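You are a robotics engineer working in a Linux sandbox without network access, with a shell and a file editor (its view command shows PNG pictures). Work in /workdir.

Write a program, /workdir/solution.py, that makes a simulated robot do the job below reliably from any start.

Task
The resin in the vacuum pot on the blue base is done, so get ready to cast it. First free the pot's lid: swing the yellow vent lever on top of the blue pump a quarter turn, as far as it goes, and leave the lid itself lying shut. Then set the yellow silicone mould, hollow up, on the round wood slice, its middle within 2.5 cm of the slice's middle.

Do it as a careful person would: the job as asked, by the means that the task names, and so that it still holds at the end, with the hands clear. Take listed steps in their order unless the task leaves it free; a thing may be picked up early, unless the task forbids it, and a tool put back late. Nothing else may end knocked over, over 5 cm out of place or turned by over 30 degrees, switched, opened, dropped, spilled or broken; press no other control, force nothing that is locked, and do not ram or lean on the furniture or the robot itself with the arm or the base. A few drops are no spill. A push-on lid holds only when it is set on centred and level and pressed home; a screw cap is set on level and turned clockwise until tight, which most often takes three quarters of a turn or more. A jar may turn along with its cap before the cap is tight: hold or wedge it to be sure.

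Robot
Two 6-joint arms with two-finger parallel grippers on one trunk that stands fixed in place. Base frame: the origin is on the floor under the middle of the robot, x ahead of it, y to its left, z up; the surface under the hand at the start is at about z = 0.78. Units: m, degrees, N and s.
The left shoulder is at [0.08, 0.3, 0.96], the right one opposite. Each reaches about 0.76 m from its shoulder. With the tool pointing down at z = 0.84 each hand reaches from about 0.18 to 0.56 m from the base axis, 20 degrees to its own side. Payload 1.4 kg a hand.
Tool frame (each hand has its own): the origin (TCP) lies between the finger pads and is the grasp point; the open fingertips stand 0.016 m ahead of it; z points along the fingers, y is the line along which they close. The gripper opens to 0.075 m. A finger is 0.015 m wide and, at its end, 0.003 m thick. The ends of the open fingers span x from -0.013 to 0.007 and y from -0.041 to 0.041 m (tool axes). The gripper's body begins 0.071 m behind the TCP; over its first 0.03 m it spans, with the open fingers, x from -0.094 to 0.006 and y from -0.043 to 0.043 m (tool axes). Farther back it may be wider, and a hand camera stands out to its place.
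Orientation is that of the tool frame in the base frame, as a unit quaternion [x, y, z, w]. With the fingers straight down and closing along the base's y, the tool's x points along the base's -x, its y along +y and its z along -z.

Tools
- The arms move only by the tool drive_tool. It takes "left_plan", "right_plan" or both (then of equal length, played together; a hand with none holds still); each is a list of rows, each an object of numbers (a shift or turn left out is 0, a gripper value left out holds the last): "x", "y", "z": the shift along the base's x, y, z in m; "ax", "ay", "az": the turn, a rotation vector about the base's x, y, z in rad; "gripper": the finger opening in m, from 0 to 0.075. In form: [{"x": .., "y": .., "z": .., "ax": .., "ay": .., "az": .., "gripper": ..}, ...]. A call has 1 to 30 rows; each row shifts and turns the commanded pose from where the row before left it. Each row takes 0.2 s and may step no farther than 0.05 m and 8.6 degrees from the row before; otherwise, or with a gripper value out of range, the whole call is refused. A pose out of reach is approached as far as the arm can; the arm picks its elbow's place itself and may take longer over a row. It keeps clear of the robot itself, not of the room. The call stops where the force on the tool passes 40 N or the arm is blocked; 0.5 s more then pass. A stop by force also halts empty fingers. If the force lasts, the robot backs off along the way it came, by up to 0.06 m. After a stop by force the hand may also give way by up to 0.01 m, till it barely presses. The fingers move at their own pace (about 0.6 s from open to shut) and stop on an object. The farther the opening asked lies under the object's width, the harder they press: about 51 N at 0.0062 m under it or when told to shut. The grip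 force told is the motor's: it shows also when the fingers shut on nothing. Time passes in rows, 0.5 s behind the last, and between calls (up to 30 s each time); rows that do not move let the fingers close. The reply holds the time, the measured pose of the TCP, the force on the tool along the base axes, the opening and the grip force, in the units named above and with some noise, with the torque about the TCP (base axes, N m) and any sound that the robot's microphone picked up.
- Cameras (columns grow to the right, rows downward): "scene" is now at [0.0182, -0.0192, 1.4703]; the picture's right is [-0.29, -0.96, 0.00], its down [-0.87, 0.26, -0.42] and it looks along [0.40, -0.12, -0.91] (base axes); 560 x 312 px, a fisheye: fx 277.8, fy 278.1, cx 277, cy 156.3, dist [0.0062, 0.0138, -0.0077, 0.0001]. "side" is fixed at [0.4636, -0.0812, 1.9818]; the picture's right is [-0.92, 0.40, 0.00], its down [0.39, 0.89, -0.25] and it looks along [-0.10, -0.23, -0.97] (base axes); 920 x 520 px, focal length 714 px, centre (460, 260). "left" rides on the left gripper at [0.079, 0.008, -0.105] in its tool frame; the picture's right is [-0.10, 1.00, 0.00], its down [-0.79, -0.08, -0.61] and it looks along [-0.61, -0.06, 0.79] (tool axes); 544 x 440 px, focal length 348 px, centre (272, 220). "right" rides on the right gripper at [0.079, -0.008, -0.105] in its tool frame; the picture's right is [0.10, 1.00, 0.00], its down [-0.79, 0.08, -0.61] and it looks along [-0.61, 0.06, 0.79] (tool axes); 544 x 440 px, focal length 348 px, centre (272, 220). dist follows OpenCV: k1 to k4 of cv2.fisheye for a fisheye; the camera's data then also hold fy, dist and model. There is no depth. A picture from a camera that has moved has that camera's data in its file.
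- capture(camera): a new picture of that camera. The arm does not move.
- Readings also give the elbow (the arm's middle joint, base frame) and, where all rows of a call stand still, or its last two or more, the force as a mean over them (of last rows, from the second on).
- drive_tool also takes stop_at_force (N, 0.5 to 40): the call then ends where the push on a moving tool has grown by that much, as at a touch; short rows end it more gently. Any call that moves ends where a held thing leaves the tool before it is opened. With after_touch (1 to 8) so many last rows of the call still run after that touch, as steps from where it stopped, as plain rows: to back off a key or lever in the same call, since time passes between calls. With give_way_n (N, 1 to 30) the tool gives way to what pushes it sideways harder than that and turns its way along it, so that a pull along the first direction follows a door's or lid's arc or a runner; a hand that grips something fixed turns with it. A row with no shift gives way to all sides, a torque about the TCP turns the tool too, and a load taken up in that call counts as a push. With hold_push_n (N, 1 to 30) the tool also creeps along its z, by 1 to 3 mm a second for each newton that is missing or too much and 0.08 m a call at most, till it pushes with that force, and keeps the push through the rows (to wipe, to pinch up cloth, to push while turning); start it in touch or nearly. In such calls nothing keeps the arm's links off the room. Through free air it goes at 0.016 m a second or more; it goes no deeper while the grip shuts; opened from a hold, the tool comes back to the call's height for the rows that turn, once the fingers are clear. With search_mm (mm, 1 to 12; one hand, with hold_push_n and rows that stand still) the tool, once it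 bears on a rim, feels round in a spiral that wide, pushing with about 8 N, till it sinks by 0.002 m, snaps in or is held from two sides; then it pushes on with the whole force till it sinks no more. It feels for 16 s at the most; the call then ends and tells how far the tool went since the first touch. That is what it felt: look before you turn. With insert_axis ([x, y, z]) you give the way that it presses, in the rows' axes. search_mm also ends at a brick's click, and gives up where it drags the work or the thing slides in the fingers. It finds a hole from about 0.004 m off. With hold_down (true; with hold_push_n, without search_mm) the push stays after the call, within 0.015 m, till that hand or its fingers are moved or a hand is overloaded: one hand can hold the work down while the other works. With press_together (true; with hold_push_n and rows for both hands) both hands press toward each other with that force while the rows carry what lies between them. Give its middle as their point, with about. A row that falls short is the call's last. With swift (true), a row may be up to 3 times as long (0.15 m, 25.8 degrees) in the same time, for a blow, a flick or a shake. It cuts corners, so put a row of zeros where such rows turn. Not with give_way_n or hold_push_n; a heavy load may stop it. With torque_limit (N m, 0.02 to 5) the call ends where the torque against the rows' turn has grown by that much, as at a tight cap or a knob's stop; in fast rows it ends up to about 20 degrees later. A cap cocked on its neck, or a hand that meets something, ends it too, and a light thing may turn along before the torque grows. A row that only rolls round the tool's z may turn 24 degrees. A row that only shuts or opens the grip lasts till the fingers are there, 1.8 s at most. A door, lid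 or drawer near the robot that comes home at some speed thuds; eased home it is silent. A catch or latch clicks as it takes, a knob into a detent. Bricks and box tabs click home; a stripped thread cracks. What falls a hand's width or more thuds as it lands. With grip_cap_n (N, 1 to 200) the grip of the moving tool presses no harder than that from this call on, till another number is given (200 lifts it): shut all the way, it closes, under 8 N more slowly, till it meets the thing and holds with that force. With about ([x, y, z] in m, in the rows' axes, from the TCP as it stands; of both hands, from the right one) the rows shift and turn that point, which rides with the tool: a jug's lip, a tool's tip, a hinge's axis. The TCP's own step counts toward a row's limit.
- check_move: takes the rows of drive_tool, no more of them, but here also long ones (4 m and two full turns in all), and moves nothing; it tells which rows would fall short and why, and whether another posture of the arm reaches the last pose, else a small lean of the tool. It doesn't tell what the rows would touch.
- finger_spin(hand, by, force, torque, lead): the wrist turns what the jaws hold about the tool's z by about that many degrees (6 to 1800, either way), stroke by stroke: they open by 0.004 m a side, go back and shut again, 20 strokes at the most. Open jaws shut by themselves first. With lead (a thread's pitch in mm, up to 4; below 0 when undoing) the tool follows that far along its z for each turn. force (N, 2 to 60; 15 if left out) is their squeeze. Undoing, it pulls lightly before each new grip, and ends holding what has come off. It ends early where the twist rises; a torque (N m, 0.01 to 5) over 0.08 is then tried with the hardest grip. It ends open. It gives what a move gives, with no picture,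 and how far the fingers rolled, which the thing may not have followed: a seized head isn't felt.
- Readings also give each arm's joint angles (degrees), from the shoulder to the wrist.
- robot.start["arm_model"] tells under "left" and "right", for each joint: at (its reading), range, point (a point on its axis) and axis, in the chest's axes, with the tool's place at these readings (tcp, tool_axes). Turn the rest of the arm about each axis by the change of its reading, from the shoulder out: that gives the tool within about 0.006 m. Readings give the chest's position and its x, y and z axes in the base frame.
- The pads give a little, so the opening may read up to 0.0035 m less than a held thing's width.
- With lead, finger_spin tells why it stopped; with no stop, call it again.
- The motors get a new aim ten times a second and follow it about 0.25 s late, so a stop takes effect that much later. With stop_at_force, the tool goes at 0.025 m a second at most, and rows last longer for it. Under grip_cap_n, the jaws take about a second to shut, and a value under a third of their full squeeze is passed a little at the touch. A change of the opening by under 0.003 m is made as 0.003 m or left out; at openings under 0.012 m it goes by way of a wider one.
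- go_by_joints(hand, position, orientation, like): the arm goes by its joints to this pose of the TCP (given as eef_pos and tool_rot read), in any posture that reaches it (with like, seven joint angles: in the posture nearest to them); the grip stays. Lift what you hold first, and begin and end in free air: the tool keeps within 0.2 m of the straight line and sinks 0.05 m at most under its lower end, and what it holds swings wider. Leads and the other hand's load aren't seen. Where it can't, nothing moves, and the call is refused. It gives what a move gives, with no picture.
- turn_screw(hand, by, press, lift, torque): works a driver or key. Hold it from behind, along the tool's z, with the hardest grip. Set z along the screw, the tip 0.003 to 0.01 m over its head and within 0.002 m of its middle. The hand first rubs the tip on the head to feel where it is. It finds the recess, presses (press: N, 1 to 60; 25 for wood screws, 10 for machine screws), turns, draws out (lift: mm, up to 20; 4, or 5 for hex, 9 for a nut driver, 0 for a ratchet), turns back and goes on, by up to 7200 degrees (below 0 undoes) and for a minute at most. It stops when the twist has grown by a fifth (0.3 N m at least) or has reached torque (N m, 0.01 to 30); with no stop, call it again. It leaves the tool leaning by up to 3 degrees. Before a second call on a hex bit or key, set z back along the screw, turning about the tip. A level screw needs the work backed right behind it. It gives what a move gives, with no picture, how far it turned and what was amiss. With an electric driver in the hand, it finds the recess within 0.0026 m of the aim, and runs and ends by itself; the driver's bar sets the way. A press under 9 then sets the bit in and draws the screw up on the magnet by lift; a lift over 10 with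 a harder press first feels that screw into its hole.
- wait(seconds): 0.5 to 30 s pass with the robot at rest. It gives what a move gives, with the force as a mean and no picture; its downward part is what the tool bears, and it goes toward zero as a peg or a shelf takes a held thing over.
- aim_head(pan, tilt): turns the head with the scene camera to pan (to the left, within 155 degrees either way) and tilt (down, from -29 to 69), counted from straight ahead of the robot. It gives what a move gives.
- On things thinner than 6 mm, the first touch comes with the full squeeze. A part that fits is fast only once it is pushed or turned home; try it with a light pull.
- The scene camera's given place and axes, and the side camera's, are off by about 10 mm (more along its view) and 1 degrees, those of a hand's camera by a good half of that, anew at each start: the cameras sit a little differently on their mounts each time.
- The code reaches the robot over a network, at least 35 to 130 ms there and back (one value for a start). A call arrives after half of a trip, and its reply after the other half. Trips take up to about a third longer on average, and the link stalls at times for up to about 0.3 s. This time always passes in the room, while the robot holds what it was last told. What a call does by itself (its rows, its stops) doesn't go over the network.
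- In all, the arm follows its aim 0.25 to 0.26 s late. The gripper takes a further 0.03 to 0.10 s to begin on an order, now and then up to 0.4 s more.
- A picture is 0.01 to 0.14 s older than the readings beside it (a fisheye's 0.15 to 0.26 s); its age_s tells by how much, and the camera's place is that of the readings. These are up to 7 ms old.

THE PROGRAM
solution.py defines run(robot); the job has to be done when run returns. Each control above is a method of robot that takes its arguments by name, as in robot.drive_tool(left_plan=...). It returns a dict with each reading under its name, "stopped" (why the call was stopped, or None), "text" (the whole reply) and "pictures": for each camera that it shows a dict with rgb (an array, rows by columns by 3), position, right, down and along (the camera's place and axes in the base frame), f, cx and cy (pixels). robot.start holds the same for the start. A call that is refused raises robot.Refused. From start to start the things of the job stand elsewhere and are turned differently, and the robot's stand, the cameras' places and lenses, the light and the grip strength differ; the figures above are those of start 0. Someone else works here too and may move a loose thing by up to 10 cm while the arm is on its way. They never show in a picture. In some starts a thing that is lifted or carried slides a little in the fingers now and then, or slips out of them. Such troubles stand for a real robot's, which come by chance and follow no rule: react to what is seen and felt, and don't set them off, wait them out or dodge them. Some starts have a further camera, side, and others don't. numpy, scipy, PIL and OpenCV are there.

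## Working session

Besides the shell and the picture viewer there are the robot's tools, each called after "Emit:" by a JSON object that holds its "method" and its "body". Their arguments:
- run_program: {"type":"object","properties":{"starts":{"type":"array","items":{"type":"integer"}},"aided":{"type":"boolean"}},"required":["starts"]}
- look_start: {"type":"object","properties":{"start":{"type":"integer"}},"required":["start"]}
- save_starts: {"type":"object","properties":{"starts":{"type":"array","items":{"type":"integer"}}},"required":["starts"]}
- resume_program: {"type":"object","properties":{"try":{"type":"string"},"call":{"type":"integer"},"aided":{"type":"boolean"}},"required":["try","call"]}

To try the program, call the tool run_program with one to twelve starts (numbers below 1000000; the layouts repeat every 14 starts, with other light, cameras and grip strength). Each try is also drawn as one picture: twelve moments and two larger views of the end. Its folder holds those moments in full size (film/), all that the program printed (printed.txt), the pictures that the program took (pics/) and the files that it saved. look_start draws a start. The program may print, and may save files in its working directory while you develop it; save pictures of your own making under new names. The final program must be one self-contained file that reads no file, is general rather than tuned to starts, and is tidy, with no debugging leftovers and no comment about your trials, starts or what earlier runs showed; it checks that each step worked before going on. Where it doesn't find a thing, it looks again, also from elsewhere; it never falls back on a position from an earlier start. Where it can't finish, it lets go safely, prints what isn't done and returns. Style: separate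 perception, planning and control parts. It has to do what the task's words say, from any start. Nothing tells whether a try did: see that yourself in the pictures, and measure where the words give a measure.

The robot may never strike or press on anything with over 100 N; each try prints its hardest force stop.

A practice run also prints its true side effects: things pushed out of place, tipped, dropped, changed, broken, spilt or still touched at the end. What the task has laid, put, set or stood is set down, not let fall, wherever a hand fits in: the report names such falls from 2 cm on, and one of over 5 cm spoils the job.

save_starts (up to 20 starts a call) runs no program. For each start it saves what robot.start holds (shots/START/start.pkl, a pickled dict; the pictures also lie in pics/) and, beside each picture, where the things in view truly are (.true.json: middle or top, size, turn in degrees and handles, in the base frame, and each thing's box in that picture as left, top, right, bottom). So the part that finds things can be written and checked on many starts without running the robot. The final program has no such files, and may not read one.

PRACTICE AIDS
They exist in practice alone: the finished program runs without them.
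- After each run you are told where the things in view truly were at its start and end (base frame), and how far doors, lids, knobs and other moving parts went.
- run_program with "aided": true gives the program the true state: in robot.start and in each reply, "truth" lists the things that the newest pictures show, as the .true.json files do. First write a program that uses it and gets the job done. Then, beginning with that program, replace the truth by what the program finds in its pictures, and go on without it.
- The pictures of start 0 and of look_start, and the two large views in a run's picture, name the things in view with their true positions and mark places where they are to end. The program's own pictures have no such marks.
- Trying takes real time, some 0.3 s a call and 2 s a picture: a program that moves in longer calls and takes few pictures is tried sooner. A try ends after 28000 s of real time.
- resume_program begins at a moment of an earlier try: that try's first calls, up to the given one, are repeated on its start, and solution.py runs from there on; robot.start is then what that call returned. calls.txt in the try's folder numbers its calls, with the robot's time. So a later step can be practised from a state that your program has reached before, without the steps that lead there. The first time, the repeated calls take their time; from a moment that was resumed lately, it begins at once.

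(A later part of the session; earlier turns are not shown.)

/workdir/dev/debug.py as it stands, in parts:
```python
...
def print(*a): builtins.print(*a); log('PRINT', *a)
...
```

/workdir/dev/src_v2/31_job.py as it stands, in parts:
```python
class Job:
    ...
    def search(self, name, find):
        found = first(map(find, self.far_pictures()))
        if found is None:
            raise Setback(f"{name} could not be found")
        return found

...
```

View /workdir/runs/027_start1012/film.png

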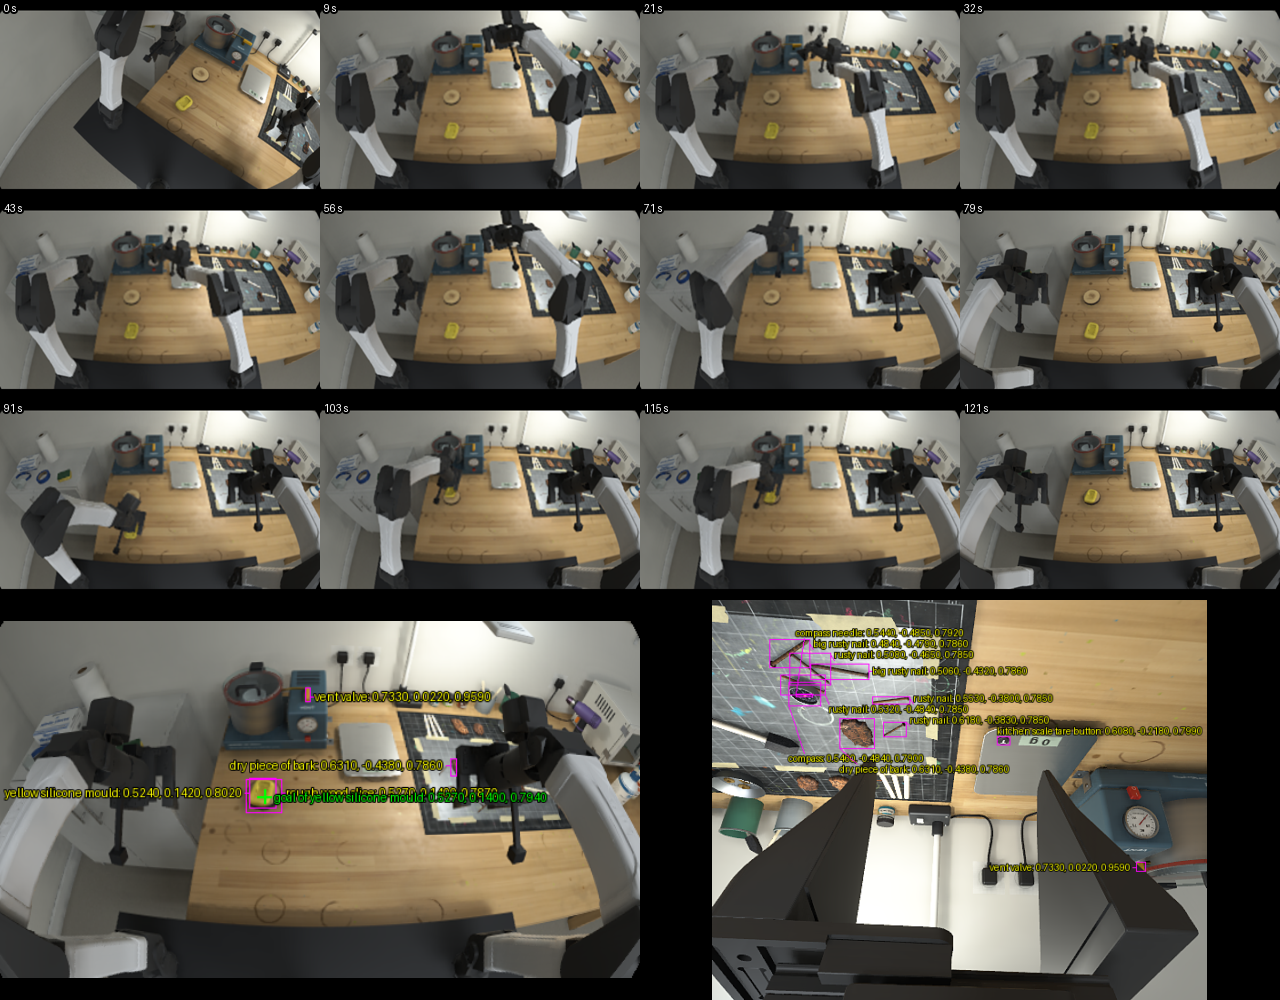

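```bash
cd /workdir && ls runs/027_start1012 runs/027_start1012/* && cat src/21_plan.py src/34_run.py src/31_body.py && cat build.sh
```

```text
runs/027_start1012/calls.txt
runs/027_start1012/film.png
runs/027_start1012/printed.txt
runs/027_start1012/solution.py

runs/027_start1012:
calls.txt
film
film.png
pics
printed.txt
solution.py

runs/027_start1012/film:
00_0s.png
01_9s.png
02_21s.png
03_32s.png
04_43s.png
05_56s.png
06_71s.png
07_79s.png
08_91s.png
09_103s.png
10_115s.png
11_121s.png

runs/027_start1012/pics:
000_left.json
000_left.png
000_right.json
000_right.png
000_scene.json
000_scene.png
000_side.json
000_side.png
003_scene.json
003_scene.png
007_right.json
007_right.png
011_right.json
011_right.png
016_right.json
016_right.png
019_right.json
019_right.png
063_scene.json
063_scene.png
067_left.json
067_left.png
072_scene.json
072_scene.png
076_left.json
076_left.png
080_left.json
080_left.png
084_left.json
084_left.png
095_left.json
095_left.png
101_left.json
101_left.png
109_left.json
109_left.png


@dataclass(frozen=True)
class Aim:
    """A goal for the tool: the TCP's place, and where the fingers point."""
    p: np.ndarray
    yaw: float
    pitch: float

    @classmethod
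    def putting(cls, point, place, yaw, pitch):
        """The aim that puts a point of the tool at a place."""
        return cls(place - tool_axes(yaw, pitch) @ point, yaw, pitch)

    @classmethod
    def of(cls, tool):
        yaw = azimuth(tool.R[:, 1]) - 90
        return cls(tool.p, yaw, np.degrees(np.arctan2(-tool.R[2, 2], tool.R[:, 2] @ heading(yaw))))

    @property
    def pose(self):
        return Pose(self.p, tool_axes(self.yaw, self.pitch))

    def shifted(self, shift):
        return replace(self, p=self.p + shift)


def wrist_turn(model, aim):
    """The tool's yaw counted from the direction in which the arm stretches."""
    return wrap(aim.yaw - azimuth(aim.p - model.base))


def line(model, start, end):
    """Aims along a straight move; the wrist turns the way that keeps it off its ends."""
    swing = wrap(azimuth(end.p - model.base) - azimuth(start.p - model.base))
    yaw = swing + wrist_turn(model, end) - wrist_turn(model, start)
    shares = np.linspace(0, 1, 2 + int(abs(yaw) / 45))[1:]
    return [Aim(start.p + s * (end.p - start.p), start.yaw + s * yaw, start.pitch + s * (end.pitch - start.pitch))
            for s in shares]


TUCK_RADIUS = 0.28


def tucked(model, bearing):
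    """The hand drawn in, above all that stands on the table, on this side of its shoulder."""
    return Aim(model.base + TUCK_RADIUS * heading(bearing) + 0.05 * UP, bearing, 65.0)


def route(model, start, end):
    """A way that lifts the hand, draws it in, swings it round the shoulder and reaches out again."""
    bearing = azimuth(start.p - model.base)
    outward = np.linalg.norm((start.p - model.base)[:2]) - TUCK_RADIUS
    rise = np.clip(model.base[2] - start.p[2], 0, 0.05)
    lifted = start.shifted(UP * rise - heading(bearing) * np.clip(outward, 0, 0.03))
    swing = wrap(azimuth(end.p - model.base) - bearing)
    arc = [tucked(model, bearing + s * swing) for s in np.linspace(0, 1, 2 + int(abs(swing) / 20))]
    return [lifted] + line(model, lifted, arc[0]) + arc[1:] + line(model, arc[-1], end)


# The lever is pushed round with the inner face of the open -y finger, which stays clear of the pot.
PUSH_TIP = np.array([0.0, -OPEN / 2, 0.016])
OVERLAP = 0.012  # of finger and lever
STAND_OFF = 0.011  # of the finger from the lever before and after the push
OVERSHOOT = 0.01  # of the finger's aim beyond the stop


@dataclass(frozen=True)
class Push:
    """How the hand stands for the lever: its yaw in the pump's frame and its pitch."""
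    side: str
    yaw: float
    pitch: float

    def aim(self, pump, angle, gap, back=0.0):
        """The finger `gap` short of touching the lever at this angle, drawn back by `back`."""
        along, ahead = heading(-90 - angle), heading(-180 - angle)
        if angle + self.yaw < 90:
            tip = LEVER_REACH * along + OVERLAP * heading(self.yaw) - gap * heading(self.yaw + 90)
        else:
            tip = (LEVER_REACH - OVERLAP) * along - gap * ahead
        height = LEVER_Z + 0.001 - OVERLAP * np.sin(np.radians(self.pitch))
        tip = tip - LEVER_HALF_WIDTH * ahead - back * heading(self.yaw) + height * UP
        return Aim.putting(PUSH_TIP, pump(tip), pump.yaw + self.yaw, self.pitch)

    def stroke(self, angle):
        """The angles and gaps from beside the lever to its stop; a finger square to the lever drags it by friction."""
        press = np.interp(self.yaw, (10, 40), (0.008, 0.004))
        return ([(angle, gap) for gap in np.arange(STAND_OFF, -0.002, -0.003)]
                + [(a, -press) for a in np.arange(LEVER_TRAVEL, angle, -6)[::-1]] + [(LEVER_TRAVEL, -OVERSHOOT)])

    def viewpoint(self, model, pump):
        """Above and before the lever, with the pump's top and front in the hand's camera."""
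        place = self.aim(pump, 0, STAND_OFF, 0.06).p + 0.07 * UP
        inward = unit((model.base - place) * [1, 1, 0])
        aims = (Aim(place + step * inward, pump.yaw + self.yaw - 10, 40.0) for step in np.arange(0, 0.3, 0.005))
        return next((aim for aim in aims if model.solve(aim.pose)[1] > 0.015), None)


def plan_push(models, pump):
    """The hand and stance that reach the whole stroke, as much from the lever's side as can be."""
    def merit(push):
        ends = (push.aim(pump, 0, STAND_OFF), push.aim(pump, LEVER_TRAVEL, -OVERSHOOT))
        slack, margin = np.min([models[push.side].solve(aim.pose)[1:] for aim in ends], axis=0)
        if slack < -0.03 or margin < 3:
            return -np.inf
        return np.sqrt(60 * push.yaw) + 0.3 * push.pitch - 1500 * max(0, 0.015 - slack) - 2 * max(0, 15 - margin)

    best = max(itertools.starmap(Push, itertools.product(models, range(2, 63, 2), range(-5, 31, 5))), key=merit)
    return best if np.isfinite(merit(best)) else None


# The mould is taken across its width, with the fingertips on what it lies on.
GRASP_TIP = np.array([0.002, 0.0, 0.016])
HOVER, ABOVE, IN_HOLLOW = 0.09, 0.033, 0.008  # heights of the fingertips over the mould's underside
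CARRY = 0.025  # height of the carried mould over the slice
GRASP_PITCHES = range(55, 116, 5)  # tilted back any farther, the palm would come down to the slice's height
LEAST_COMFORT = -0.3


def clearance(tool, obstacles):
    """The least distance from the hand to the obstacles, each a frame with a box in it."""
    points = tool(HAND)
    distances = []
    for frame, (low, high) in obstacles:
        local = frame.inverse()(points)
        distances.append(np.linalg.norm(np.maximum(np.maximum(low - local, local - high), 0), axis=1).min())
    return min(distances)


def comfort(model, aim, obstacles):
    """How easily the arm holds an aim and hovers above it: 1 is at ease, 0 is tight."""
    rates = [1.0]
    for pose in (aim.pose, aim.shifted(HOVER * UP).pose):
        _, slack, margin = model.solve(pose)
        rates += [slack / 0.05, (margin - 3) / 17, (clearance(pose, obstacles) - 0.01) / 0.03]
    return min(rates)


def plan_put(model, held, place, start, obstacles):
    """The aim that sets the tool point `held` at a place, tilted as at `start`, and its merit."""
    def merit(aim):
        return comfort(model, aim, obstacles) - abs(wrap(aim.yaw - start.yaw)) / 600

    best = max((Aim.putting(held, place, start.yaw + yaw, start.pitch) for yaw in range(0, 360, 10)), key=merit)
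    return best, merit(best)


def side_steps(model, aim, obstacles):
    """Aims beside this one from which the hand's camera sees past what the hand holds, the easiest first."""
    aims = [aim.shifted(0.06 * heading(aim.yaw + side)) for side in (65, -65, 0)]
    rated = sorted(((comfort(model, step, obstacles), step) for step in aims), key=lambda pair: -pair[0])
    return [step for ease, step in rated if ease > LEAST_COMFORT]


@dataclass(frozen=True)
class Stance:
    """How a hand stands over the mould: about at this yaw, turned by `twist` against the mould."""
    side: str
    yaw: float
    pitch: float
    twist: float = 0.0

    def aim(self, mould, height=0.0):
        yaw = self.yaw + wrap(mould.yaw + self.twist - self.yaw, 180)
        return Aim.putting(GRASP_TIP, mould.p + height * UP, yaw, self.pitch)


def gap_to_slice(mould, disc, half):
    """The room between the slice and a rectangle of these half-lengths about the mould's middle."""
    return np.linalg.norm(np.maximum(np.abs(mould.inverse()(disc.p)[:2]) - half, 0)) - SLICE_RADIUS


def leans_on(mould, disc):
    """Whether the mould rests partly on the slice's edge."""
    return not lies_on(mould, disc) and gap_to_slice(mould, disc, MOULD_HALF - 0.015) < 0.009


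def plan_pick(models, mould, disc, obstacles):
    """The stance for taking the mould such that the same hand can set it on the slice, or None."""
    fingers_fit = lies_on(mould, disc) or gap_to_slice(mould, disc, [0.01, OPEN / 2]) > 0.006
    if leans_on(mould, disc) or not fingers_fit:
        return None
    options, place = [], disc.p + SLICE_HEIGHT * UP
    for side, flip, pitch in itertools.product(models, (0, 180), GRASP_PITCHES):
        stance = Stance(side, mould.yaw + flip, pitch)
        ease = comfort(models[side], stance.aim(mould), obstacles[side])
        if ease > LEAST_COMFORT:
            ease = min(ease, plan_put(models[side], GRASP_TIP, place, stance.aim(mould), obstacles[side])[1])
            stretch = np.linalg.norm(mould.p - models[side].base) + np.linalg.norm(place - models[side].base)
            if ease > LEAST_COMFORT:
                options.append((min(ease, 0.6) - abs(pitch - 85) / 100 - stretch / 2, stance))
    return max(options, key=lambda option: option[0])[1] if options else None


def plan_drag(models, mould, disc, obstacles):
    """The stance and shift for drawing the mould to the nearest spot near the slice where it can be taken, or None."""
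    def merit(stance, spot):
        ease = min(comfort(models[stance.side], stance.aim(end), obstacles[stance.side]) for end in (mould, spot))
        return min(ease, 0.6) - abs(stance.pitch - 85) / 100

    stances = [Stance(side, mould.yaw + twist, pitch, twist)
               for side, twist, pitch in itertools.product(models, range(0, 360, 30), range(65, 116, 10))]
    for swing in (0, 15, -15, 30, -30, 45, -45, 60, -60):
        spot = Pose(disc.p + 0.11 * heading(azimuth(mould.p - disc.p) + swing), mould.R)
        if offset(spot, mould) > 0.02 and plan_pick(models, spot, disc, obstacles):
            stance = max(stances, key=lambda stance, spot=spot: merit(stance, spot))
            if merit(stance, spot) > LEAST_COMFORT:
                return stance, (spot.p - mould.p) * [1, 1, 0] - leans_on(mould, disc) * SLICE_HEIGHT / 2 * UP
    return None
def attempt(step, tries):
    """Whether a step worked within so many tries."""
    for _ in range(tries):
        try:
            step.carry_out()
            return True
        except Setback as setback:
            print(f"Setback: {setback}.")
    return False


def run(robot):
    body = Body(robot)
    venting = Venting(body)
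    if not attempt(venting, 4):
        print("Not done: the vent lever is not at its stop, and the mould is not on the slice.")
    elif not attempt(Placing(body, venting.pump), 9):
        print("Not done: the pot is vented, but the mould is not seen to lie centred on the slice.")
    else:
        print("Done: the pot is vented and the mould lies on the slice.")
class Body:
    """The robot as a whole: its two arms, and the cameras that see the room from afar."""
    HEAD_VIEWS = ((0, 55), (-45, 50), (45, 50), (0, 69), (-90, 50), (90, 50))

    def __init__(self, robot):
        self.robot = robot
        self.arms = {side: Arm(robot, side) for side in ("left", "right")}
        self.models = {side: arm.model for side, arm in self.arms.items()}
        self.chest = chest_frame(robot.start)

    def far_pictures(self):
        """Pictures of the room from all sides; at last with the arms drawn out of the way."""
        for arms_aside in (False, True):
            if arms_aside:
                for side, bearing in (("left", 75), ("right", -75)):
                    self.arms[side].travel(tucked(self.models[side], bearing))
            for pan, tilt in self.HEAD_VIEWS:
                self.robot.aim_head(pan=float(pan), tilt=float(tilt))
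                self.robot.wait(seconds=0.5)
                yield Picture(self.robot.capture(camera="scene")["pictures"]["scene"])
            if "side" in self.robot.start["pictures"]:
                yield Picture(self.robot.capture(camera="side")["pictures"]["side"])

    def search(self, name, find):
        """What `find` gives for the first distant picture in which it finds anything."""
        found = first(map(find, self.far_pictures()))
        if found is None:
            raise Setback(f"{name} could not be found")
        return found
#!/bin/bash
cd /workdir
python - <<'PY'
import glob
open('solution.py','w').write('\n\n\n'.join(open(f).read().strip('\n') for f in sorted(glob.glob('src/*.py')))+'\n')
PY
[ "$1" = dev ] && cat dev/debug.py >> solution.py; python -m py_compile solution.py && wc -l solution.py
```

```bash
cd /workdir && cat dev/debug.py && cat dev/rs.py && ./build.sh dev
```

```text
# ---- development logging ----
import builtins, traceback
np.set_printoptions(precision=1, suppress=True, linewidth=170)
_LOG = open('log.txt', 'w'); _N = [0]; _T = {}; _SAVE = []
def log(*a): builtins.print(f'[{_N[0]}]', *a, file=_LOG, flush=True)
def print(*a): builtins.print(*a); log('PRINT', *a)
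class _Spy:
    def __init__(s, r): s._r = r; s.start = r.start; s.Refused = r.Refused; s.note(r.start)
    def note(s, r):
        for t in r.get('truth', []) or []: _T[t['name']] = t
    def __getattr__(s, name):
        f = getattr(s._r, name)
        def g(*a, **k):
            r = f(*a, **k); _N[0] += 1; s.note(r); _T['clock'] = r.get('clock', _T.get('clock'))
            for sd in ('left', 'right'):
                if sd + '_ft_force' in r: _T[sd] = np.array(r[sd + '_ft_force']); _T[sd + 'q'] = np.array(r[sd + '_joint angles'])
            if r.get('stopped'): log('STOP', r['stopped'])
            if name == 'drive_tool' and ('short' in r['text'] or 'sound' in r['text'] or 'heard' in r['text']): log('TEXT', [l for l in r['text'].split('\n') if 'short' in l or 'sound' in l or 'heard' in l])
            return r
        return g
def _fmt(r):
    if isinstance(r, Pose): return f'{r.p * 1000} yaw {r.yaw:.1f} up {np.degrees(r.R[:2, 2])}'
    if isinstance(r, tuple): return ' ; '.join(map(_fmt, r))
    if isinstance(r, Aim): return f'Aim {r.p * 1000} {r.yaw:.0f} {r.pitch:.0f}'
    return f'{r:.3f}' if isinstance(r, float) else str(r)
def _watch(name, keep=False):
    f = globals()[name]
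    def g(*a, **k):
        if keep:
            import pickle
            p = a[0]; _SAVE.append((_N[0], name, p.pose.p, p.pose.R, p.doubt, np.packbits(p.hidden), [(x.p, x.R) if isinstance(x, Pose) else x for x in a[1:]], dict(_T))); pickle.dump(_SAVE, open('calls.pkl', 'wb'))
        r = f(*a, **k); log(name, _fmt(r)); return r
    globals()[name] = g
for _n in ('find_pump', 'fit_pump_close', 'find_mould', 'find_slice', 'shows_hollow'): _watch(_n, True)
for _n in ('plan_push', 'plan_drag'): _watch(_n)
_transfer = Placing.transfer
def _tf(s, stance, mould, disc): log('plan_pick', stance.side, ';', _fmt(stance.aim(mould)), f'comfort {comfort(s.body.models[stance.side], stance.aim(mould), s.obstacles(stance.side)):.2f}'); return _transfer(s, stance, mould, disc)
Placing.transfer = _tf
def _method(cls, name, after):
    f = getattr(cls, name)
    def g(s, *a, **k):
        r = f(s, *a, **k); after(s, a, r); return r
    setattr(cls, name, g)
def _tr():
    m = _T.get('yellow silicone mould', {}); v = _T.get('vent valve', {})
    return f"t={_T.get('clock')} lever {v.get('now')} mould {m.get('centre')} {m.get('yaw')} tilt {m.get('tilt')}"
_method(Arm, 'settle', lambda s, a, r: log('  settled miss', s.miss(a[0]) * 1000, 'bias', s.bias * 1000, 'F', _T.get(s.side), 'lever', _T.get('vent valve', {}).get('now')))
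_method(Arm, 'grip', lambda s, a, r: log('  grip', a, s.gap, 'F', _T.get(s.side)))
_method(Arm, 'move', lambda s, a, r: len(a[0]) > 8 and log('  moved', len(a[0]), 'miss', s.miss(np.zeros(3)) * 1000, 'F', _T.get(s.side), _tr()))
_method(Arm, 'look', lambda s, a, r: log('look', s.side, 'tip', s.pose([0, 0, 0.016]) * 1000, f'q{s.tool_quality:.2f}', _tr()))
def _func(name, after):
    f = globals()[name]
    def g(*a):
        r = f(*a); after(a, r); return r
    globals()[name] = g
_func('line_up', lambda a, r: log('  tip in pump', r.inverse()(a[0].pose(PUSH_TIP)) * 1000))
_func('see_mould', lambda a, r: log('  tip in mould', level_mould(r[1], a[0].pose(GRASP_TIP)).inverse()(a[0].pose(GRASP_TIP)) * 1000))
def _joints(s, a, r):
    q = _T[s.side + 'q'][ArmModel.MOVING]; c, slack, _ = s.model.solve(s.command)
    log('    J', s.side, 'q', q, 'e', q - c, f'slack {slack * 1000:.0f}', 'miss', s.miss(PUSH_TIP) * 1000, 'bias', s.bias * 1000, 'lev', _T.get('vent valve', {}).get('now'))
_method(Arm, 'move', _joints)
_run = run
def run(robot):
    try: _run(_Spy(robot))
    except Exception: log(traceback.format_exc()); raise
    log('END', _tr())
"""Compact summary of run logs."""
import sys,re,numpy as np
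for run in sys.argv[1:]:
    L=open(f'{run}/log.txt').read().split('\n')
    num=lambda s:np.array([float(x) for x in re.findall(r'-?\d+\.?\d*',s)])
    ev=[];stroke=[];lever=True;F=0
    for l in L:
        if 'plan_pick' in l: lever=False; ev.append('PICK'+l.split(']')[-1])
        m=re.search(r'settled miss \[(.*?)\] bias \[(.*?)\] F \[(.*?)\] lever (\S+)',l)
        if m:
            F=max(F,np.linalg.norm(num(m[3])))
            if lever and m[4]!='None' and 0<float(m[4])<90: stroke.append(num(m[1]))
        if 'fit_pump_close' in l: ev.append('p-' if 'None' in l else 'p'+l.split(';')[-1].strip().split('.')[0])
        if 'find_pump' in l: ev.append('P-' if 'None' in l else 'P')
        if 'find_mould' in l: ev.append('m-' if 'None' in l else 'm')
        if 'find_slice' in l: ev.append('s-' if 'None' in l else 's')
        if 'grip (' in l: ev.append('G'+l.split(')')[1].split()[0])
        if 'plan_drag' in l: ev.append('DRAG'+('-' if 'None' in l else l.split(';')[-1]))
        if 'FAULT' in l or ' END ' in l: ev.append('<'+l[:130]+'>')
        if 'STOP' in l or 'TEXT' in l or 'Setback' in l or 'Traceback' in l or 'Not done' in l: ev.append('<'+l[:130]+'>')
    S=np.array(stroke) if stroke else np.zeros((1,3))
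    print(run.split('/')[-1],f'F{F:.0f} dz{S[:,2].min():.0f}..{S[:,2].max():.0f} dxy{np.linalg.norm(S[:,:2],axis=1).max():.0f}',*ev)
1457 solution.py
```

Emit:
{"method": "run_program", "body": {"starts": [1012], "aided": true}}

```text
start 1012: the program ran to its end; ended at 116 s after 94 calls; force stops 0; side effects: none; picture: runs/028_start1012/film.png
truly, at the start (base frame, m): vent valve middle [0.75, 0.005, 0.959], turned to 0.0 degrees (shut 0.0, open 90.0); yellow silicone mould middle [0.333, 0.123, 0.788], turned 78.0 degrees; large wood slice face top [0.527, 0.14, 0.794], turned -140.0 degrees; big rusty nail middle [0.506, -0.432, 0.786], turned -97.0 degrees; rusty nail middle [0.553, -0.38, 0.785], turned -73.0 degrees; rusty nail middle [0.508, -0.465, 0.785], turned 34.0 degrees; big rusty nail middle [0.484, -0.479, 0.786], turned 124.0 degrees; rough wood slice middle [0.527, 0.14, 0.787], turned -90.0 degrees; kitchen scale tare button middle [0.608, -0.218, 0.799], slid to -0.0 (shut 0.0, open 0.002); rusty nail middle [0.532, -0.484, 0.785], turned -117.0 degrees; compass needle middle [0.544, -0.485, 0.792], turned to 0.0 degrees (shut 0.0, open 360.0); compass middle [0.546, -0.484, 0.79], turned -73.0 degrees; rusty nail middle [0.618, -0.383, 0.785], turned -45.0 degrees; dry piece of bark middle [0.631, -0.438, 0.786], turned -90.0 degrees; kitchen scale middle [0.692, -0.16, 0.789], turned -88.0 degrees; resin-wet nail middle [0.52, -0.629, 0.792], turned -90.0 degrees
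truly, at the end (base frame, m): vent valve middle [0.733, 0.022, 0.959], turned to 90.0 degrees (shut 0.0, open 90.0); yellow silicone mould middle [0.525, 0.141, 0.802], turned 78.0 degrees; large wood slice face top [0.527, 0.14, 0.794], turned -140.0 degrees; big rusty nail middle [0.506, -0.432, 0.786], turned -97.0 degrees; rusty nail middle [0.553, -0.38, 0.785], turned -73.0 degrees; big rusty nail middle [0.484, -0.479, 0.786], turned 124.0 degrees; rusty nail middle [0.508, -0.465, 0.785], turned 34.0 degrees; rough wood slice middle [0.527, 0.14, 0.787], turned -90.0 degrees; rusty nail middle [0.532, -0.484, 0.785], turned -117.0 degrees; compass needle middle [0.544, -0.485, 0.792], turned to 0.0 degrees (shut 0.0, open 360.0); compass middle [0.546, -0.484, 0.79], turned -73.0 degrees; kitchen scale tare button middle [0.608, -0.218, 0.799], slid to -0.0 (shut 0.0, open 0.002); rusty nail middle [0.618, -0.383, 0.785], turned -45.0 degrees; dry piece of bark middle [0.631, -0.438, 0.786], turned -90.0 degrees; resin-wet nail middle [0.52, -0.629, 0.792], turned -90.0 degrees; resin-wet nail middle [0.515, -0.631, 0.792], turned 91.0 degrees
truly, parts that move: vent valve turns from 0 (shut) to 90 (open) degrees: 0 at the start, 0 to 90 on the way, 90 at the end; kitchen scale tare button slides from 0 (shut) to 2 (open) mm: -0 at the start, -0 to -0 on the way, -0 at the end; compass needle turns from 0 (shut) to 360 (open) degrees: 0 at the start, 0 to 0 on the way, 0 at the end; vacuum pump switch turns from -14 (shut) to 14 (open) degrees: -14 at the start, -14 to -14 on the way, -14 at the end; degasser lid turns from 0 (shut) to 100 (open) degrees: -0 at the start, -0 to -0 on the way, -0 at the end; work lamp arm turns from 0 (shut) to -75 (open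) degrees: 0 at the start, 0 to 0 on the way, 0 at the end; vacuum gauge needle turns from 0 (shut) to 275 (open) degrees: -0 at the start, -0 to -0 on the way, -0 at the end; work lamp switch turns from -14 (shut) to 14 (open) degrees: 14 at the start, 14 to 14 on the way, 14 at the end
Done: the pot is vented and the mould lies on the slice.
```

```bash
cd /workdir && ./build.sh && head -110 runs/028_start1012/log.txt | cut -c1-210
```

```text
1390 solution.py
[3] find_pump [761.6  24.1 780. ] yaw 0.1 up [0. 0.]
[3] plan_push Push(side='right', yaw=46, pitch=-5)
[4]     J right q [ 18.8  42.9  44.9  43.3  77.1 -11.1] e [ 0.1 -1.4  1.6 -0.4  0.3  0.3] slack 17 miss [ 3.7  1.3 -3.8] bias [0. 0. 0.] lev 0.0
[6] look right tip [ 622.1  -74.1 1022.4] q0.97 t=10.4 lever 0.0 mould [0.333, 0.123, 0.788] 78.0 tilt 0
[6] fit_pump_close [751.2  17.6 766. ] yaw -1.1 up [1.3 0.9] ; 0.000
[6] plan_push Push(side='right', yaw=52, pitch=-5)
[7]     J right q [ 12.8  61.3  68.7 -46.   51.8   3.6] e [-0.  -1.2  1.4  0.2 -0.2 -0.3] slack 55 miss [ 3.2  0.7 -2.8] bias [0. 0. 0.] lev 0.0
[7]   settled miss [ 3.2  0.7 -2.8] bias [0. 0. 0.] F [-12.   -2.4   2.3] lever 0.0
[9] look right tip [714.9 -34.1 955.1] q0.97 t=17.6 lever 0.0 mould [0.333, 0.123, 0.788] 78.0 tilt 0
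[9] fit_pump_close [758.2  21.8 768.9] yaw -0.8 up [ 1.8 -0.1] ; 1.075
[10]     J right q [ 13.7  68.8  53.4 -39.2  52.5   3.7] e [-0.4 -1.5  1.7 -1.  -0.6 -0.1] slack 28 miss [ 1.9  3.6 -9. ] bias [0. 0. 0.] lev 0.0
[11]     J right q [ 14.1  70.   53.  -39.2  52.9   3.7] e [-0.3 -1.6  1.9 -0.2 -0.5 -0. ] slack 27 miss [ 2.4 -0.2  3. ] bias [ 0.   3.6 -9. ] lev 0.0
[12]     J right q [ 14.1  71.5  49.  -37.4  52.9   3.7] e [-0.2 -1.5  1.4 -0.6 -0.4 -0. ] slack 22 miss [-3.5 -1.4 -3.5] bias [ 5.   3.6 -6. ] lev 0.0
[13]     J right q [ 14.1  71.3  50.6 -38.4  52.9   3.7] e [-0.3 -0.9  0.5  0.1 -0.5 -0. ] slack 26 miss [-1.7 -0.9  2.1] bias [ 1.5  3.6 -9.5] lev 0.0
[13]   settled miss [-1.7 -0.9  2.1] bias [ 1.5  3.6 -9.5] F [-0.2  0.1  2.6] lever 0.0
[15] look right tip [741.7 -12.6 948.1] q0.97 t=23.3 lever 0.0 mould [0.333, 0.123, 0.788] 78.0 tilt 0
[15] fit_pump_close [757.7  28.9 771.9] yaw -1.3 up [ 2.1 -0.6] ; 0.624
[16]     J right q [ 16.   80.5  31.5 -29.5  55.2   3.7] e [-0.5 -2.1  1.8 -1.1 -0.7  0.3] slack 5 miss [-1.3  0.1 -6.9] bias [ 1.5  3.6 -9.5] lev 0.0
[17]     J right q [ 16.   81.   32.  -30.   55.2   3.7] e [-0.5 -2.4  2.4 -0.9 -0.7  0.3] slack 5 miss [-1.   0.1  1.3] bias [  1.5   3.6 -16.5] lev 0.0
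[17]   settled miss [-1.   0.1  1.3] bias [  1.5   3.6 -16.5] F [-0.5 -0.2  2.5] lever 0.0
[19] look right tip [756.8  10.9 944.3] q0.97 t=27.5 lever 0.0 mould [0.333, 0.123, 0.788] 78.0 tilt 0
[19] fit_pump_close [758.1  27.  771. ] yaw -1.4 up [2.3 0.1] ; 0.115
[19]   tip in pump [ 21.9 -39.4 174.5]
[20]     J right q [ 16.1  81.7  30.7 -29.2  55.2   3.7] e [-0.4 -1.8  2.4 -1.4 -0.8  0.3] slack 4 miss [-0.6 -0.3  8.3] bias [  1.5   3.6 -16.5] lev 0.0
[21]     J right q [ 16.1  81.9  30.2 -27.9  55.2   3.7] e [-0.4 -0.6  1.9 -1.  -0.8  0.3] slack 4 miss [-0.8 -0.4 11.9] bias [ 1.5  3.6 -8.1] lev 0.0
[22]     J right q [ 16.1  81.8  30.3 -27.4  55.2   3.7] e [-0.4 -0.1  2.1 -1.3 -0.8  0.3] slack 4 miss [-0.4 -0.3 13.6] bias [ 1.5  3.6 -1.5] lev 0.0
[22]   settled miss [-0.4 -0.3 13.6] bias [ 1.5  3.6 -1.5] F [ 5.2  0.7 -2.6] lever 0.0
[23]     J right q [ 16.3  79.8  34.1 -29.   55.4   3.7] e [-0.4 -0.7  3.2 -1.6 -0.8  0.3] slack 6 miss [ 0.8 -0.1 13. ] bias [ 1.5  3.6 -1.5] lev 0.0
[24]     J right q [ 16.4  79.6  32.8 -27.3  55.5   3.7] e [-0.3  0.1  2.5 -1.5 -0.7  0.3] slack 5 miss [ 0.3 -1.   6.7] bias [ 1.5  3.6 10.5] lev 0.0
[25]     J right q [ 16.4  79.7  31.9 -26.4  55.5   3.7] e [-0.3  0.5  1.8 -1.  -0.7  0.3] slack 5 miss [-0.5 -0.8  3.4] bias [ 1.5  3.6 13.5] lev 0.0
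[25]   settled miss [-0.5 -0.8  3.4] bias [ 1.5  3.6 13.5] F [ 2.2  0.3 -2.6] lever 0.0
[26]     J right q [ 16.5  78.   34.3 -27.4  55.7   3.7] e [-0.4 -0.   1.8 -0.8 -0.8  0.4] slack 7 miss [-0.3 -0.3 -1.8] bias [ 1.5  3.6 13.5] lev 0.0
[26]   settled miss [-0.3 -0.3 -1.8] bias [ 1.5  3.6 13.5] F [12.1  3.3 -3.1] lever 0.0
[27]     J right q [ 16.8  77.7  35.  -27.7  55.9   3.7] e [-0.4  0.7  0.3 -0.  -0.8  0.4] slack 9 miss [-1.4 -0.9 -1.2] bias [ 1.5  3.6 13.5] lev 0.0
[27]   settled miss [-1.4 -0.9 -1.2] bias [ 1.5  3.6 13.5] F [-1.1 -0.2 -1.4] lever 0.0
[28]     J right q [ 17.   76.2  37.9 -29.1  56.3   3.7] e [-0.4  0.2  1.3 -0.5 -0.6  0.4] slack 10 miss [-0.8  0.4 -1.3] bias [ 1.5  3.6 13.5] lev 0.1
[28]   settled miss [-0.8  0.4 -1.3] bias [ 1.5  3.6 13.5] F [ 4.3  1.1 -1.7] lever 0.1
[29]     J right q [ 17.2  73.5  43.4 -31.8  56.9   3.6] e [-0.6  0.4  0.9 -0.2 -0.4  0.4] slack 16 miss [-2.7  3.1 -1.9] bias [ 1.5  3.6 13.5] lev 4.7
[29]   settled miss [-2.7  3.1 -1.9] bias [ 1.5  3.6 13.5] F [14.5  3.4 -3.5] lever 4.7
[30]     J right q [ 17.3  72.   46.5 -33.2  57.3   3.6] e [-0.6  0.6  0.5  0.1 -0.1  0.4] slack 20 miss [-3.6  3.5 -1.3] bias [ 1.5  3.6 13.5] lev 8.8
[30]   settled miss [-3.6  3.5 -1.3] bias [ 1.5  3.6 13.5] F [ 8.6  1.4 -1.7] lever 8.8
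[31]     J right q [ 17.4  70.4  49.5 -34.6  57.5   3.6] e [-0.7  0.5  0.5  0.2 -0.1  0.4] slack 24 miss [-3.9  4.6 -1.6] bias [ 1.5  3.6 13.5] lev 13.1
[32]     J right q [ 17.7  69.1  52.1 -35.9  58.2   3.4] e [-1.   0.   1.4 -0.3  0.   0.3] slack 26 miss [-0.3  4.2 -1.5] bias [-2.4  8.2 13.5] lev 17.5
[33]     J right q [ 17.9  69.3  51.6 -35.5  58.9   3.3] e [-1.2 -0.3  2.1 -0.5  0.3  0.2] slack 25 miss [-1.3  3.1 -1.3] bias [-2.4 13.2 13.5] lev 17.7
[33]   settled miss [-1.3  3.1 -1.3] bias [-2.4 13.2 13.5] F [-4.2 -2.7 -0.8] lever 17.7
[34]     J right q [ 18.1  69.1  52.2 -36.   59.5   3.2] e [-1.3  0.7  0.1  0.3  0.6  0.2] slack 29 miss [-5.2  3.4 -2.5] bias [-2.4 13.2 13.5] lev 18.2
[35]     J right q [ 18.7  67.5  55.4 -37.6  60.    3.1] e [-1.1  0.4  0.9 -0.1  0.7  0.1] slack 32 miss [ 1.3 -0.  -2.1] bias [-7.6 16.6 13.5] lev 28.9
[35]   settled miss [ 1.3 -0.  -2.1] bias [-7.6 16.6 13.5] F [ 9.4  1.  -2.5] lever 28.9
[36]     J right q [ 19.3  66.7  57.  -38.4  60.    3.1] e [-0.8  0.6  0.4  0.1  0.4  0.2] slack 36 miss [ 3.  -5.5 -2. ] bias [-7.6 16.6 13.5] lev 42.5
[37]     J right q [ 19.2  66.8  56.9 -38.3  59.9   3.1] e [-0.3  0.4  0.9 -0.1  0.9  0.1] slack 35 miss [ 2.4 -4.3 -2. ] bias [-4.6 11.1 13.5] lev 42.6
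[38]     J right q [ 19.   66.5  57.4 -38.6  59.4   3.1] e [-0.1  0.5  0.5  0.1  0.8  0. ] slack 36 miss [ 3.2 -2.9 -2. ] bias [-4.6  6.9 13.5] lev 44.1
[38]   settled miss [ 3.2 -2.9 -2. ] bias [-4.6  6.9 13.5] F [ 8.1  2.3 -2.7] lever 44.1
[39]     J right q [ 19.1  65.6  59.2 -39.6  59.4   3.1] e [-0.3  0.5  0.5  0.   0.5  0.1] slack 39 miss [ 3.2 -1.6 -2. ] bias [-4.6  6.9 13.5] lev 47.5
[39]   settled miss [ 3.2 -1.6 -2. ] bias [-4.6  6.9 13.5] F [ 8.8  1.6 -1.9] lever 47.5
[40]     J right q [ 19.2  65.1  60.3 -40.1  59.4   3.1] e [-0.5  0.6  0.4  0.1  0.2  0.1] slack 41 miss [ 2.1  0.5 -2.1] bias [-4.6  6.9 13.5] lev 49.4
[40]   settled miss [ 2.1  0.5 -2.1] bias [-4.6  6.9 13.5] F [ 8.1  1.6 -3. ] lever 49.4
[41]     J right q [ 19.2  64.8  60.8 -40.2  59.6   3.1] e [-0.8  0.7  0.1  0.4  0.1  0.1] slack 43 miss [ 0.6  2.6 -2. ] bias [-4.6  6.9 13.5] lev 50.2
[41]   settled miss [ 0.6  2.6 -2. ] bias [-4.6  6.9 13.5] F [ 7.8  2.1 -1.4] lever 50.2
[42]     J right q [ 19.4  64.3  61.8 -40.7  60.    3. ] e [-0.9  0.5  0.5  0.2  0.2  0.1] slack 44 miss [ 0.6  4.2 -1.8] bias [-4.6  6.9 13.5] lev 53.6
[43]     J right q [ 19.6  64.3  61.7 -40.6  60.6   3. ] e [-1.1  0.1  1.2 -0.2  0.4  0.1] slack 42 miss [ 0.1  3.6 -1.8] bias [-4.6 11.1 13.5] lev 53.7
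[43]   settled miss [ 0.1  3.6 -1.8] bias [-4.6 11.1 13.5] F [-0.1 -1.6 -1.4] lever 53.7
[44]     J right q [ 19.8  64.3  61.7 -40.6  61.1   3. ] e [-1.2  0.4  0.8  0.   0.6  0.2] slack 43 miss [-1.8  5.1 -2.1] bias [-4.6 11.1 13.5] lev 54.8
[45]     J right q [ 20.5  64.3  61.4 -40.4  61.6   2.9] e [-1.  -0.2  1.5 -0.3  0.6  0.1] slack 41 miss [ 0.5 -1.5 -3.1] bias [-4.6 16.1 13.5] lev 69.4
[45]   settled miss [ 0.5 -1.5 -3.1] bias [-4.6 16.1 13.5] F [ 2.4 -1.6 -3. ] lever 69.4
[46]     J right q [ 20.6  64.3  61.5 -40.4  61.8   2.9] e [-1.2 -0.   1.4 -0.2  0.5  0.1] slack 42 miss [-0.5  0.1 -3.2] bias [-4.6 16.1 13.5] lev 71.9
[46]   settled miss [-0.5  0.1 -3.2] bias [-4.6 16.1 13.5] F [-0.1 -1.8 -0.9] lever 71.9
[47]     J right q [ 20.9  64.4  61.4 -40.4  62.1   2.9] e [-1.2  0.1  1.3 -0.2  0.5  0.2] slack 42 miss [-0.6 -0.3 -3. ] bias [-4.6 16.1 13.5] lev 79.8
[47]   settled miss [-0.6 -0.3 -3. ] bias [-4.6 16.1 13.5] F [-3.7 -4.3 -1.3] lever 79.8
[48]     J right q [ 21.2  64.3  61.4 -40.4  62.4   2.9] e [-1.2 -0.1  1.4 -0.3  0.5  0.2] slack 41 miss [-0.9  0.4 -3. ] bias [-4.6 16.1 13.5] lev 85.3
[48]   settled miss [-0.9  0.4 -3. ] bias [-4.6 16.1 13.5] F [-2.9 -2.4 -1.2] lever 85.3
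[49]     J right q [ 21.5  64.4  61.4 -40.2  62.8   2.8] e [-1.2 -0.2  1.8 -0.3  0.6  0.2] slack 41 miss [-0.9  1.6 -2.8] bias [-4.6 16.1 13.5] lev 90.0
[49]   settled miss [-0.9  1.6 -2.8] bias [-4.6 16.1 13.5] F [-4.4 -4.  -1.2] lever 90.0
[50]     J right q [ 21.5  64.4  60.9 -39.6  63.1   2.8] e [-1.5 -0.4  1.8 -0.   0.6  0.2] slack 40 miss [-1.9  4.3 -3.6] bias [-4.6 16.1 13.5] lev 90.0
[51]     J right q [ 21.7  64.6  60.4 -39.3  63.8   2.8] e [-1.7 -1.1  2.2  0.2  0.9  0.2] slack 38 miss [-3.1  4.  -4.2] bias [-4.6 20.5  9.9] lev 90.0
[51]   settled miss [-3.1  4.  -4.2] bias [-4.6 20.5  9.9] F [-10.9  -8.9   1.6] lever 90.0
[52]     J right q [ 21.9  64.9  59.5 -38.7  64.6   2.7] e [-2.1 -1.6  2.8  0.   1.1  0.2] slack 36 miss [-5.1  9.4 -4.9] bias [-4.6 20.5  9.9] lev 90.0
[53]     J right q [ 22.4  65.   59.4 -38.7  66.7   2.4] e [-2.6 -1.7  2.1  0.9  2.2  0. ] slack 37 miss [-6.5  8.7 -5.4] bias [-9.7 29.9  5. ] lev 90.0
[54]     J right q [ 22.8  64.7  61.3 -41.5  68.    1.9] e [-2.5 -1.   0.6  0.5  3.2 -0.5] slack 43 miss [-4.4  9.  -5.7] bias [-16.3  30.   -0.4] lev 90.0
[55]     J right q [ 22.9  64.7  62.5 -43.4  68.4   1.6] e [-2.6 -0.7  0.1 -0.   3.5 -0.7] slack 46 miss [-2.7  8.7 -5. ] bias [-19.6  30.   -5.1] lev 90.0
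[55]   settled miss [-2.7  8.7 -5. ] bias [-19.6  30.   -5.1] F [ 6.3 -2.3  0.5] lever 90.0
[56]     J right q [ 20.   64.7  63.9 -44.9  59.4   2.7] e [ 0.1 -0.2  0.4 -0.6 -0.  -0.3] slack 48 miss [ 0.6 -0.1  1.7] bias [-0.   0.  -5.1] lev 90.0
[57]     J right q [ 16.6  55.3  85.3 -55.5  56.    3.2] e [ 0.1  1.2 -0.5  0.4 -0.  -0.2] slack 99 miss [-0.8 -1.  16.5] bias [-0.   0.  -5.1] lev 90.0
[58]     J right q [ 18.5  43.7  43.3  43.9  76.2 -11.4] e [-0.2 -0.6  0.   0.2 -0.6 -0. ] slack 17 miss [ 1.   1.4 -5.3] bias [0. 0. 0.] lev 90.0
[60] look right tip [ 624.5  -74.3 1025.2] q0.97 t=68.1 lever 90.0 mould [0.333, 0.123, 0.788] 78.0 tilt 0
[60] fit_pump_close [746.3  17.3 767.3] yaw -0.1 up [1.7 1.3] ; 89.574
[61]     J right q [ -0.5 -10.8 108.1  57.7  90.1  -0.3] e [-0.1  0.6 -0.8  0.2  0.1 -0.3] slack 168 miss [-2.8  1.  -1.2] bias [0. 0. 0.] lev 90.0
[64] find_mould [345.2 128.5 773.9] yaw 166.8 up [0.1 0. ]
[64] find_slice [538.3 144.4 781.7] yaw 0.2 up [-0.1 -0. ]
[64] plan_pick left ; Aim [339.1 128.2 795.7] 347 70 comfort 0.81
[65]     J left q [ 32.2   7.3 117.7  35.6  96.2  17.6] e [-0.3 -0.3 -0.5  0.4 -0.3 -0.7] slack 200 miss [-1.4 -0.2 -3.8] bias [0. 0. 0.] lev 90.0
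[67] look left tip [345.8 127.3 874. ] q0.81 t=80.6 lever 90.0 mould [0.333, 0.123, 0.788] 78.0 tilt 0
[67] find_mould [329.2 133.1 775.8] yaw 162.1 up [-0.4 -1.6]
[67]   tip in mould [-15.5  -2.1  97.6]
[67] shows_hollow True
[68]     J left q [ 32.9  11.5 128.7  20.2  95.4  15.1] e [-0.3 -0.3 -0.6  0.6  0.2  0.7] slack 241 miss [-3.1  0.1 -3.5] bias [0. 0. 0.] lev 90.0
[69]     J left q [ 33.1  11.6 129.8  19.1  95.4  15.1] e [-0.3 -0.3 -0.3  0.5  0.1  0.4] slack 244 miss [-0.2 -0.5  1. ] bias [-2.5  0.  -3.5] lev 90.0
[69]   settled miss [ 0.3 -0.7  1.1] bias [-2.5  0.  -3.5] F [1.1 0.  1.9] lever 90.0
[71] look left tip [330.  130.6 808.3] q0.85 t=84.7 lever 90.0 mould [0.333, 0.123, 0.788] 78.0 tilt 0
[71] find_mould [332.3 130.2 776.1] yaw 162.1 up [ 4.4 -1.4]
[71]   tip in mould [ 6.7  0.3 31.1]
[72]     J left q [ 33.1  17.7 130.9  11.8  95.4  15. ] e [ 0.1 -0.5 -0.5  0.8  0.3  0.8] slack 249 miss [ 0.3  1.4 -0.5] bias [-2.5  0.  -3.5] lev 90.0
[72]   settled miss [ 0.9  1.3 -0.5] bias [-2.5  0.  -3.5] F [-0.3 -0.1  4.5] lever 90.0
[74] look left tip [335.6 127.6 777.8] q0.85 t=88.4 lever 90.0 mould [0.333, 0.123, 0.788] 78.0 tilt 0
[74] find_mould [334.1 130.6 776.7] yaw 163.5 up [ 4.5 -1.4]
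[74]   tip in mould [-0.4  2.5  0.4]
[76]   grip (0.0,) 0.0545 F [-1.5  1.2  3.9]
[77]     J left q [ 33.   12.9 128.7  20.2  95.7  14.5] e [ 0.   0.9  0.6 -0.4  0.6  0.3] slack 236 miss [ 5.9 -3.8 11.2] bias [-2.5  0.  -3.5] lev 90.0
[78]     J left q [ 33.   12.7 125.9  23.1  95.7  14.5] e [ 0.   0.7  0.7 -0.4  0.6  0.3] slack 225 miss [-0.5  0.2  0.1] bias [ 3.6 -3.9  7.2] lev 90.0
[78]   settled miss [-0.3  0.2 -0.3] bias [ 3.6 -3.9  7.2] F [-1.7  0.8 -1.6] lever 90.0
[79]     J left q [18.5 48.5 68.  43.5 90.7  0.7] e [ 0.3 -0.1  0.1 -0.   0.6  0.4] slack 56 miss [-2.8  4.2 -6.6] bias [ 3.6 -3.9  7.2] lev 90.0
```

```bash
cd /workdir && cat > dev/t_end.py <<'EOF'
import sys,re,glob,numpy as np
num=lambda s:np.array([float(x) for x in re.findall(r'-?\d+\.?\d*',s)])
for run in sys.argv[1:]:
    try: L=open(f'{run}/log.txt').read().split('\n')
    except: continue
    # strokes: from 'tip in pump' to the next 'look'
    i=0
    while i<len(L):
        if 'tip in pump' in L[i]:
            j=i+1; steps=[]; cur=[]
            while j<len(L) and ' look ' not in L[j]:
                m=re.search(r' J .*miss \[(.*?)\] bias \[(.*?)\] lev (\S+)',L[j])
                if m: cur.append((num(m[1]),num(m[2]),float(m[3])))
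                m=re.search(r'settled miss \[(.*?)\] bias \[(.*?)\] F \[(.*?)\] lever (\S+)',L[j])
                if m: steps.append((cur,num(m[3]))); cur=[]
                j+=1
            push=[l for l in L[:i] if 'plan_push' in l][-1].split('Push')[1]
            s=''
            for cur,F in steps[-3:]:
                s+=' | '+'/'.join(f'{c[2]:.0f}' for c in cur)+f' m{np.linalg.norm(cur[-1][0][:2]):.0f} b{np.linalg.norm(cur[-1][1][:2]):.0f} F{np.linalg.norm(F):.0f}'
            print(run[5:],push.replace('side=','').replace('yaw=','').replace('pitch=',''),f'Fmax{max(np.linalg.norm(F) for c,F in steps):.0f}',s)
            i=j
        i+=1
EOF
python dev/t_end.py runs/02[0-8]_*
```

```text
024_start49 ('right', 62, 30) Fmax16  | 90/90/90/90 m4 b17 F11 | 90/90/90/90 m6 b33 F8 | 90/90/90 m12 b42 F16
024_start52 ('right', 38, -5) Fmax15  | 90 m2 b16 F5 | 90 m4 b16 F13 | 90/90/90/90 m8 b35 F9
024_start53 ('right', 62, 30) Fmax10  | 84 m4 b9 F6 | 90 m4 b9 F5 | 90/90/90/90 m8 b28 F8
024_start57 ('left', 8, 10) Fmax15  | 90 m2 b3 F8 | 90/90 m3 b8 F10 | 90/90/90/90/90/90 m5 b27 F9
024_start59 ('right', 48, 0) Fmax16  | 90 m2 b18 F3 | 90/90/90 m4 b27 F15 | 90/90/90/90 m9 b37 F13
024_start68 ('left', 12, -5) Fmax15  | 90/90 m4 b19 F9 | 90/90/90 m5 b30 F11 | 90 m7 b30 F10
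026_start100 ('right', 62, 30) Fmax18  | 90/90/90/90 m6 b27 F7 | 90/90/90/90 m8 b39 F13 | 90/90 m14 b42 F18
026_start101 ('right', 48, 0) Fmax20  | 90 m2 b18 F2 | 90/90/90 m5 b27 F20 | 90/90/90/90 m9 b37 F10
026_start102 ('right', 52, -5) Fmax15  | 90 m4 b19 F5 | 90/90/90/90 m5 b35 F9 | 90 m10 b35 F7
026_start103 ('right', 52, 0) Fmax17  | 90 m1 b16 F5 | 90/90 m4 b20 F8 | 90/90/90/90/90 m8 b37 F11
026_start104 ('right', 52, 0) Fmax18  | 90 m2 b18 F4 | 90/90/90 m4 b27 F15 | 90/90/90/90 m9 b37 F10
026_start105 ('right', 62, 30) Fmax15  | 90/90 m5 b13 F4 | 90/90/90/90 m6 b34 F10 | 90/90/90 m12 b42 F15
026_start106 ('right', 54, -5) Fmax14  | 87 m1 b14 F4 | 90 m2 b14 F4 | 90/90/90/90/90/90 m6 b34 F8
026_start107 ('right', 62, 30) Fmax16  | 90 m3 b8 F6 | 90/90/90/90 m6 b24 F7 | 90/90/90/90 m11 b38 F16
026_start108 ('right', 40, -5) Fmax18  | 90 m2 b19 F3 | 90 m3 b19 F15 | 90/90/90/90 m8 b35 F10
026_start109 ('right', 62, 30) Fmax11  | 90 m2 b12 F5 | 90 m3 b12 F7 | 90/90/90/90/90/90 m7 b30 F8
026_start110 ('right', 40, -5) Fmax16  | 90 m2 b19 F9 | 90 m4 b19 F13 | 90/90/90/90 m9 b37 F10
026_start111 ('right', 62, 30) Fmax19  | 89 m3 b10 F2 | 90/90/90/90 m5 b21 F9 | 90/90/90/90 m9 b41 F19
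028_start1012 ('right', 52, -5) Fmax15  | 90 m2 b17 F6 | 90/90 m5 b21 F14 | 90/90/90/90 m9 b36 F7
```

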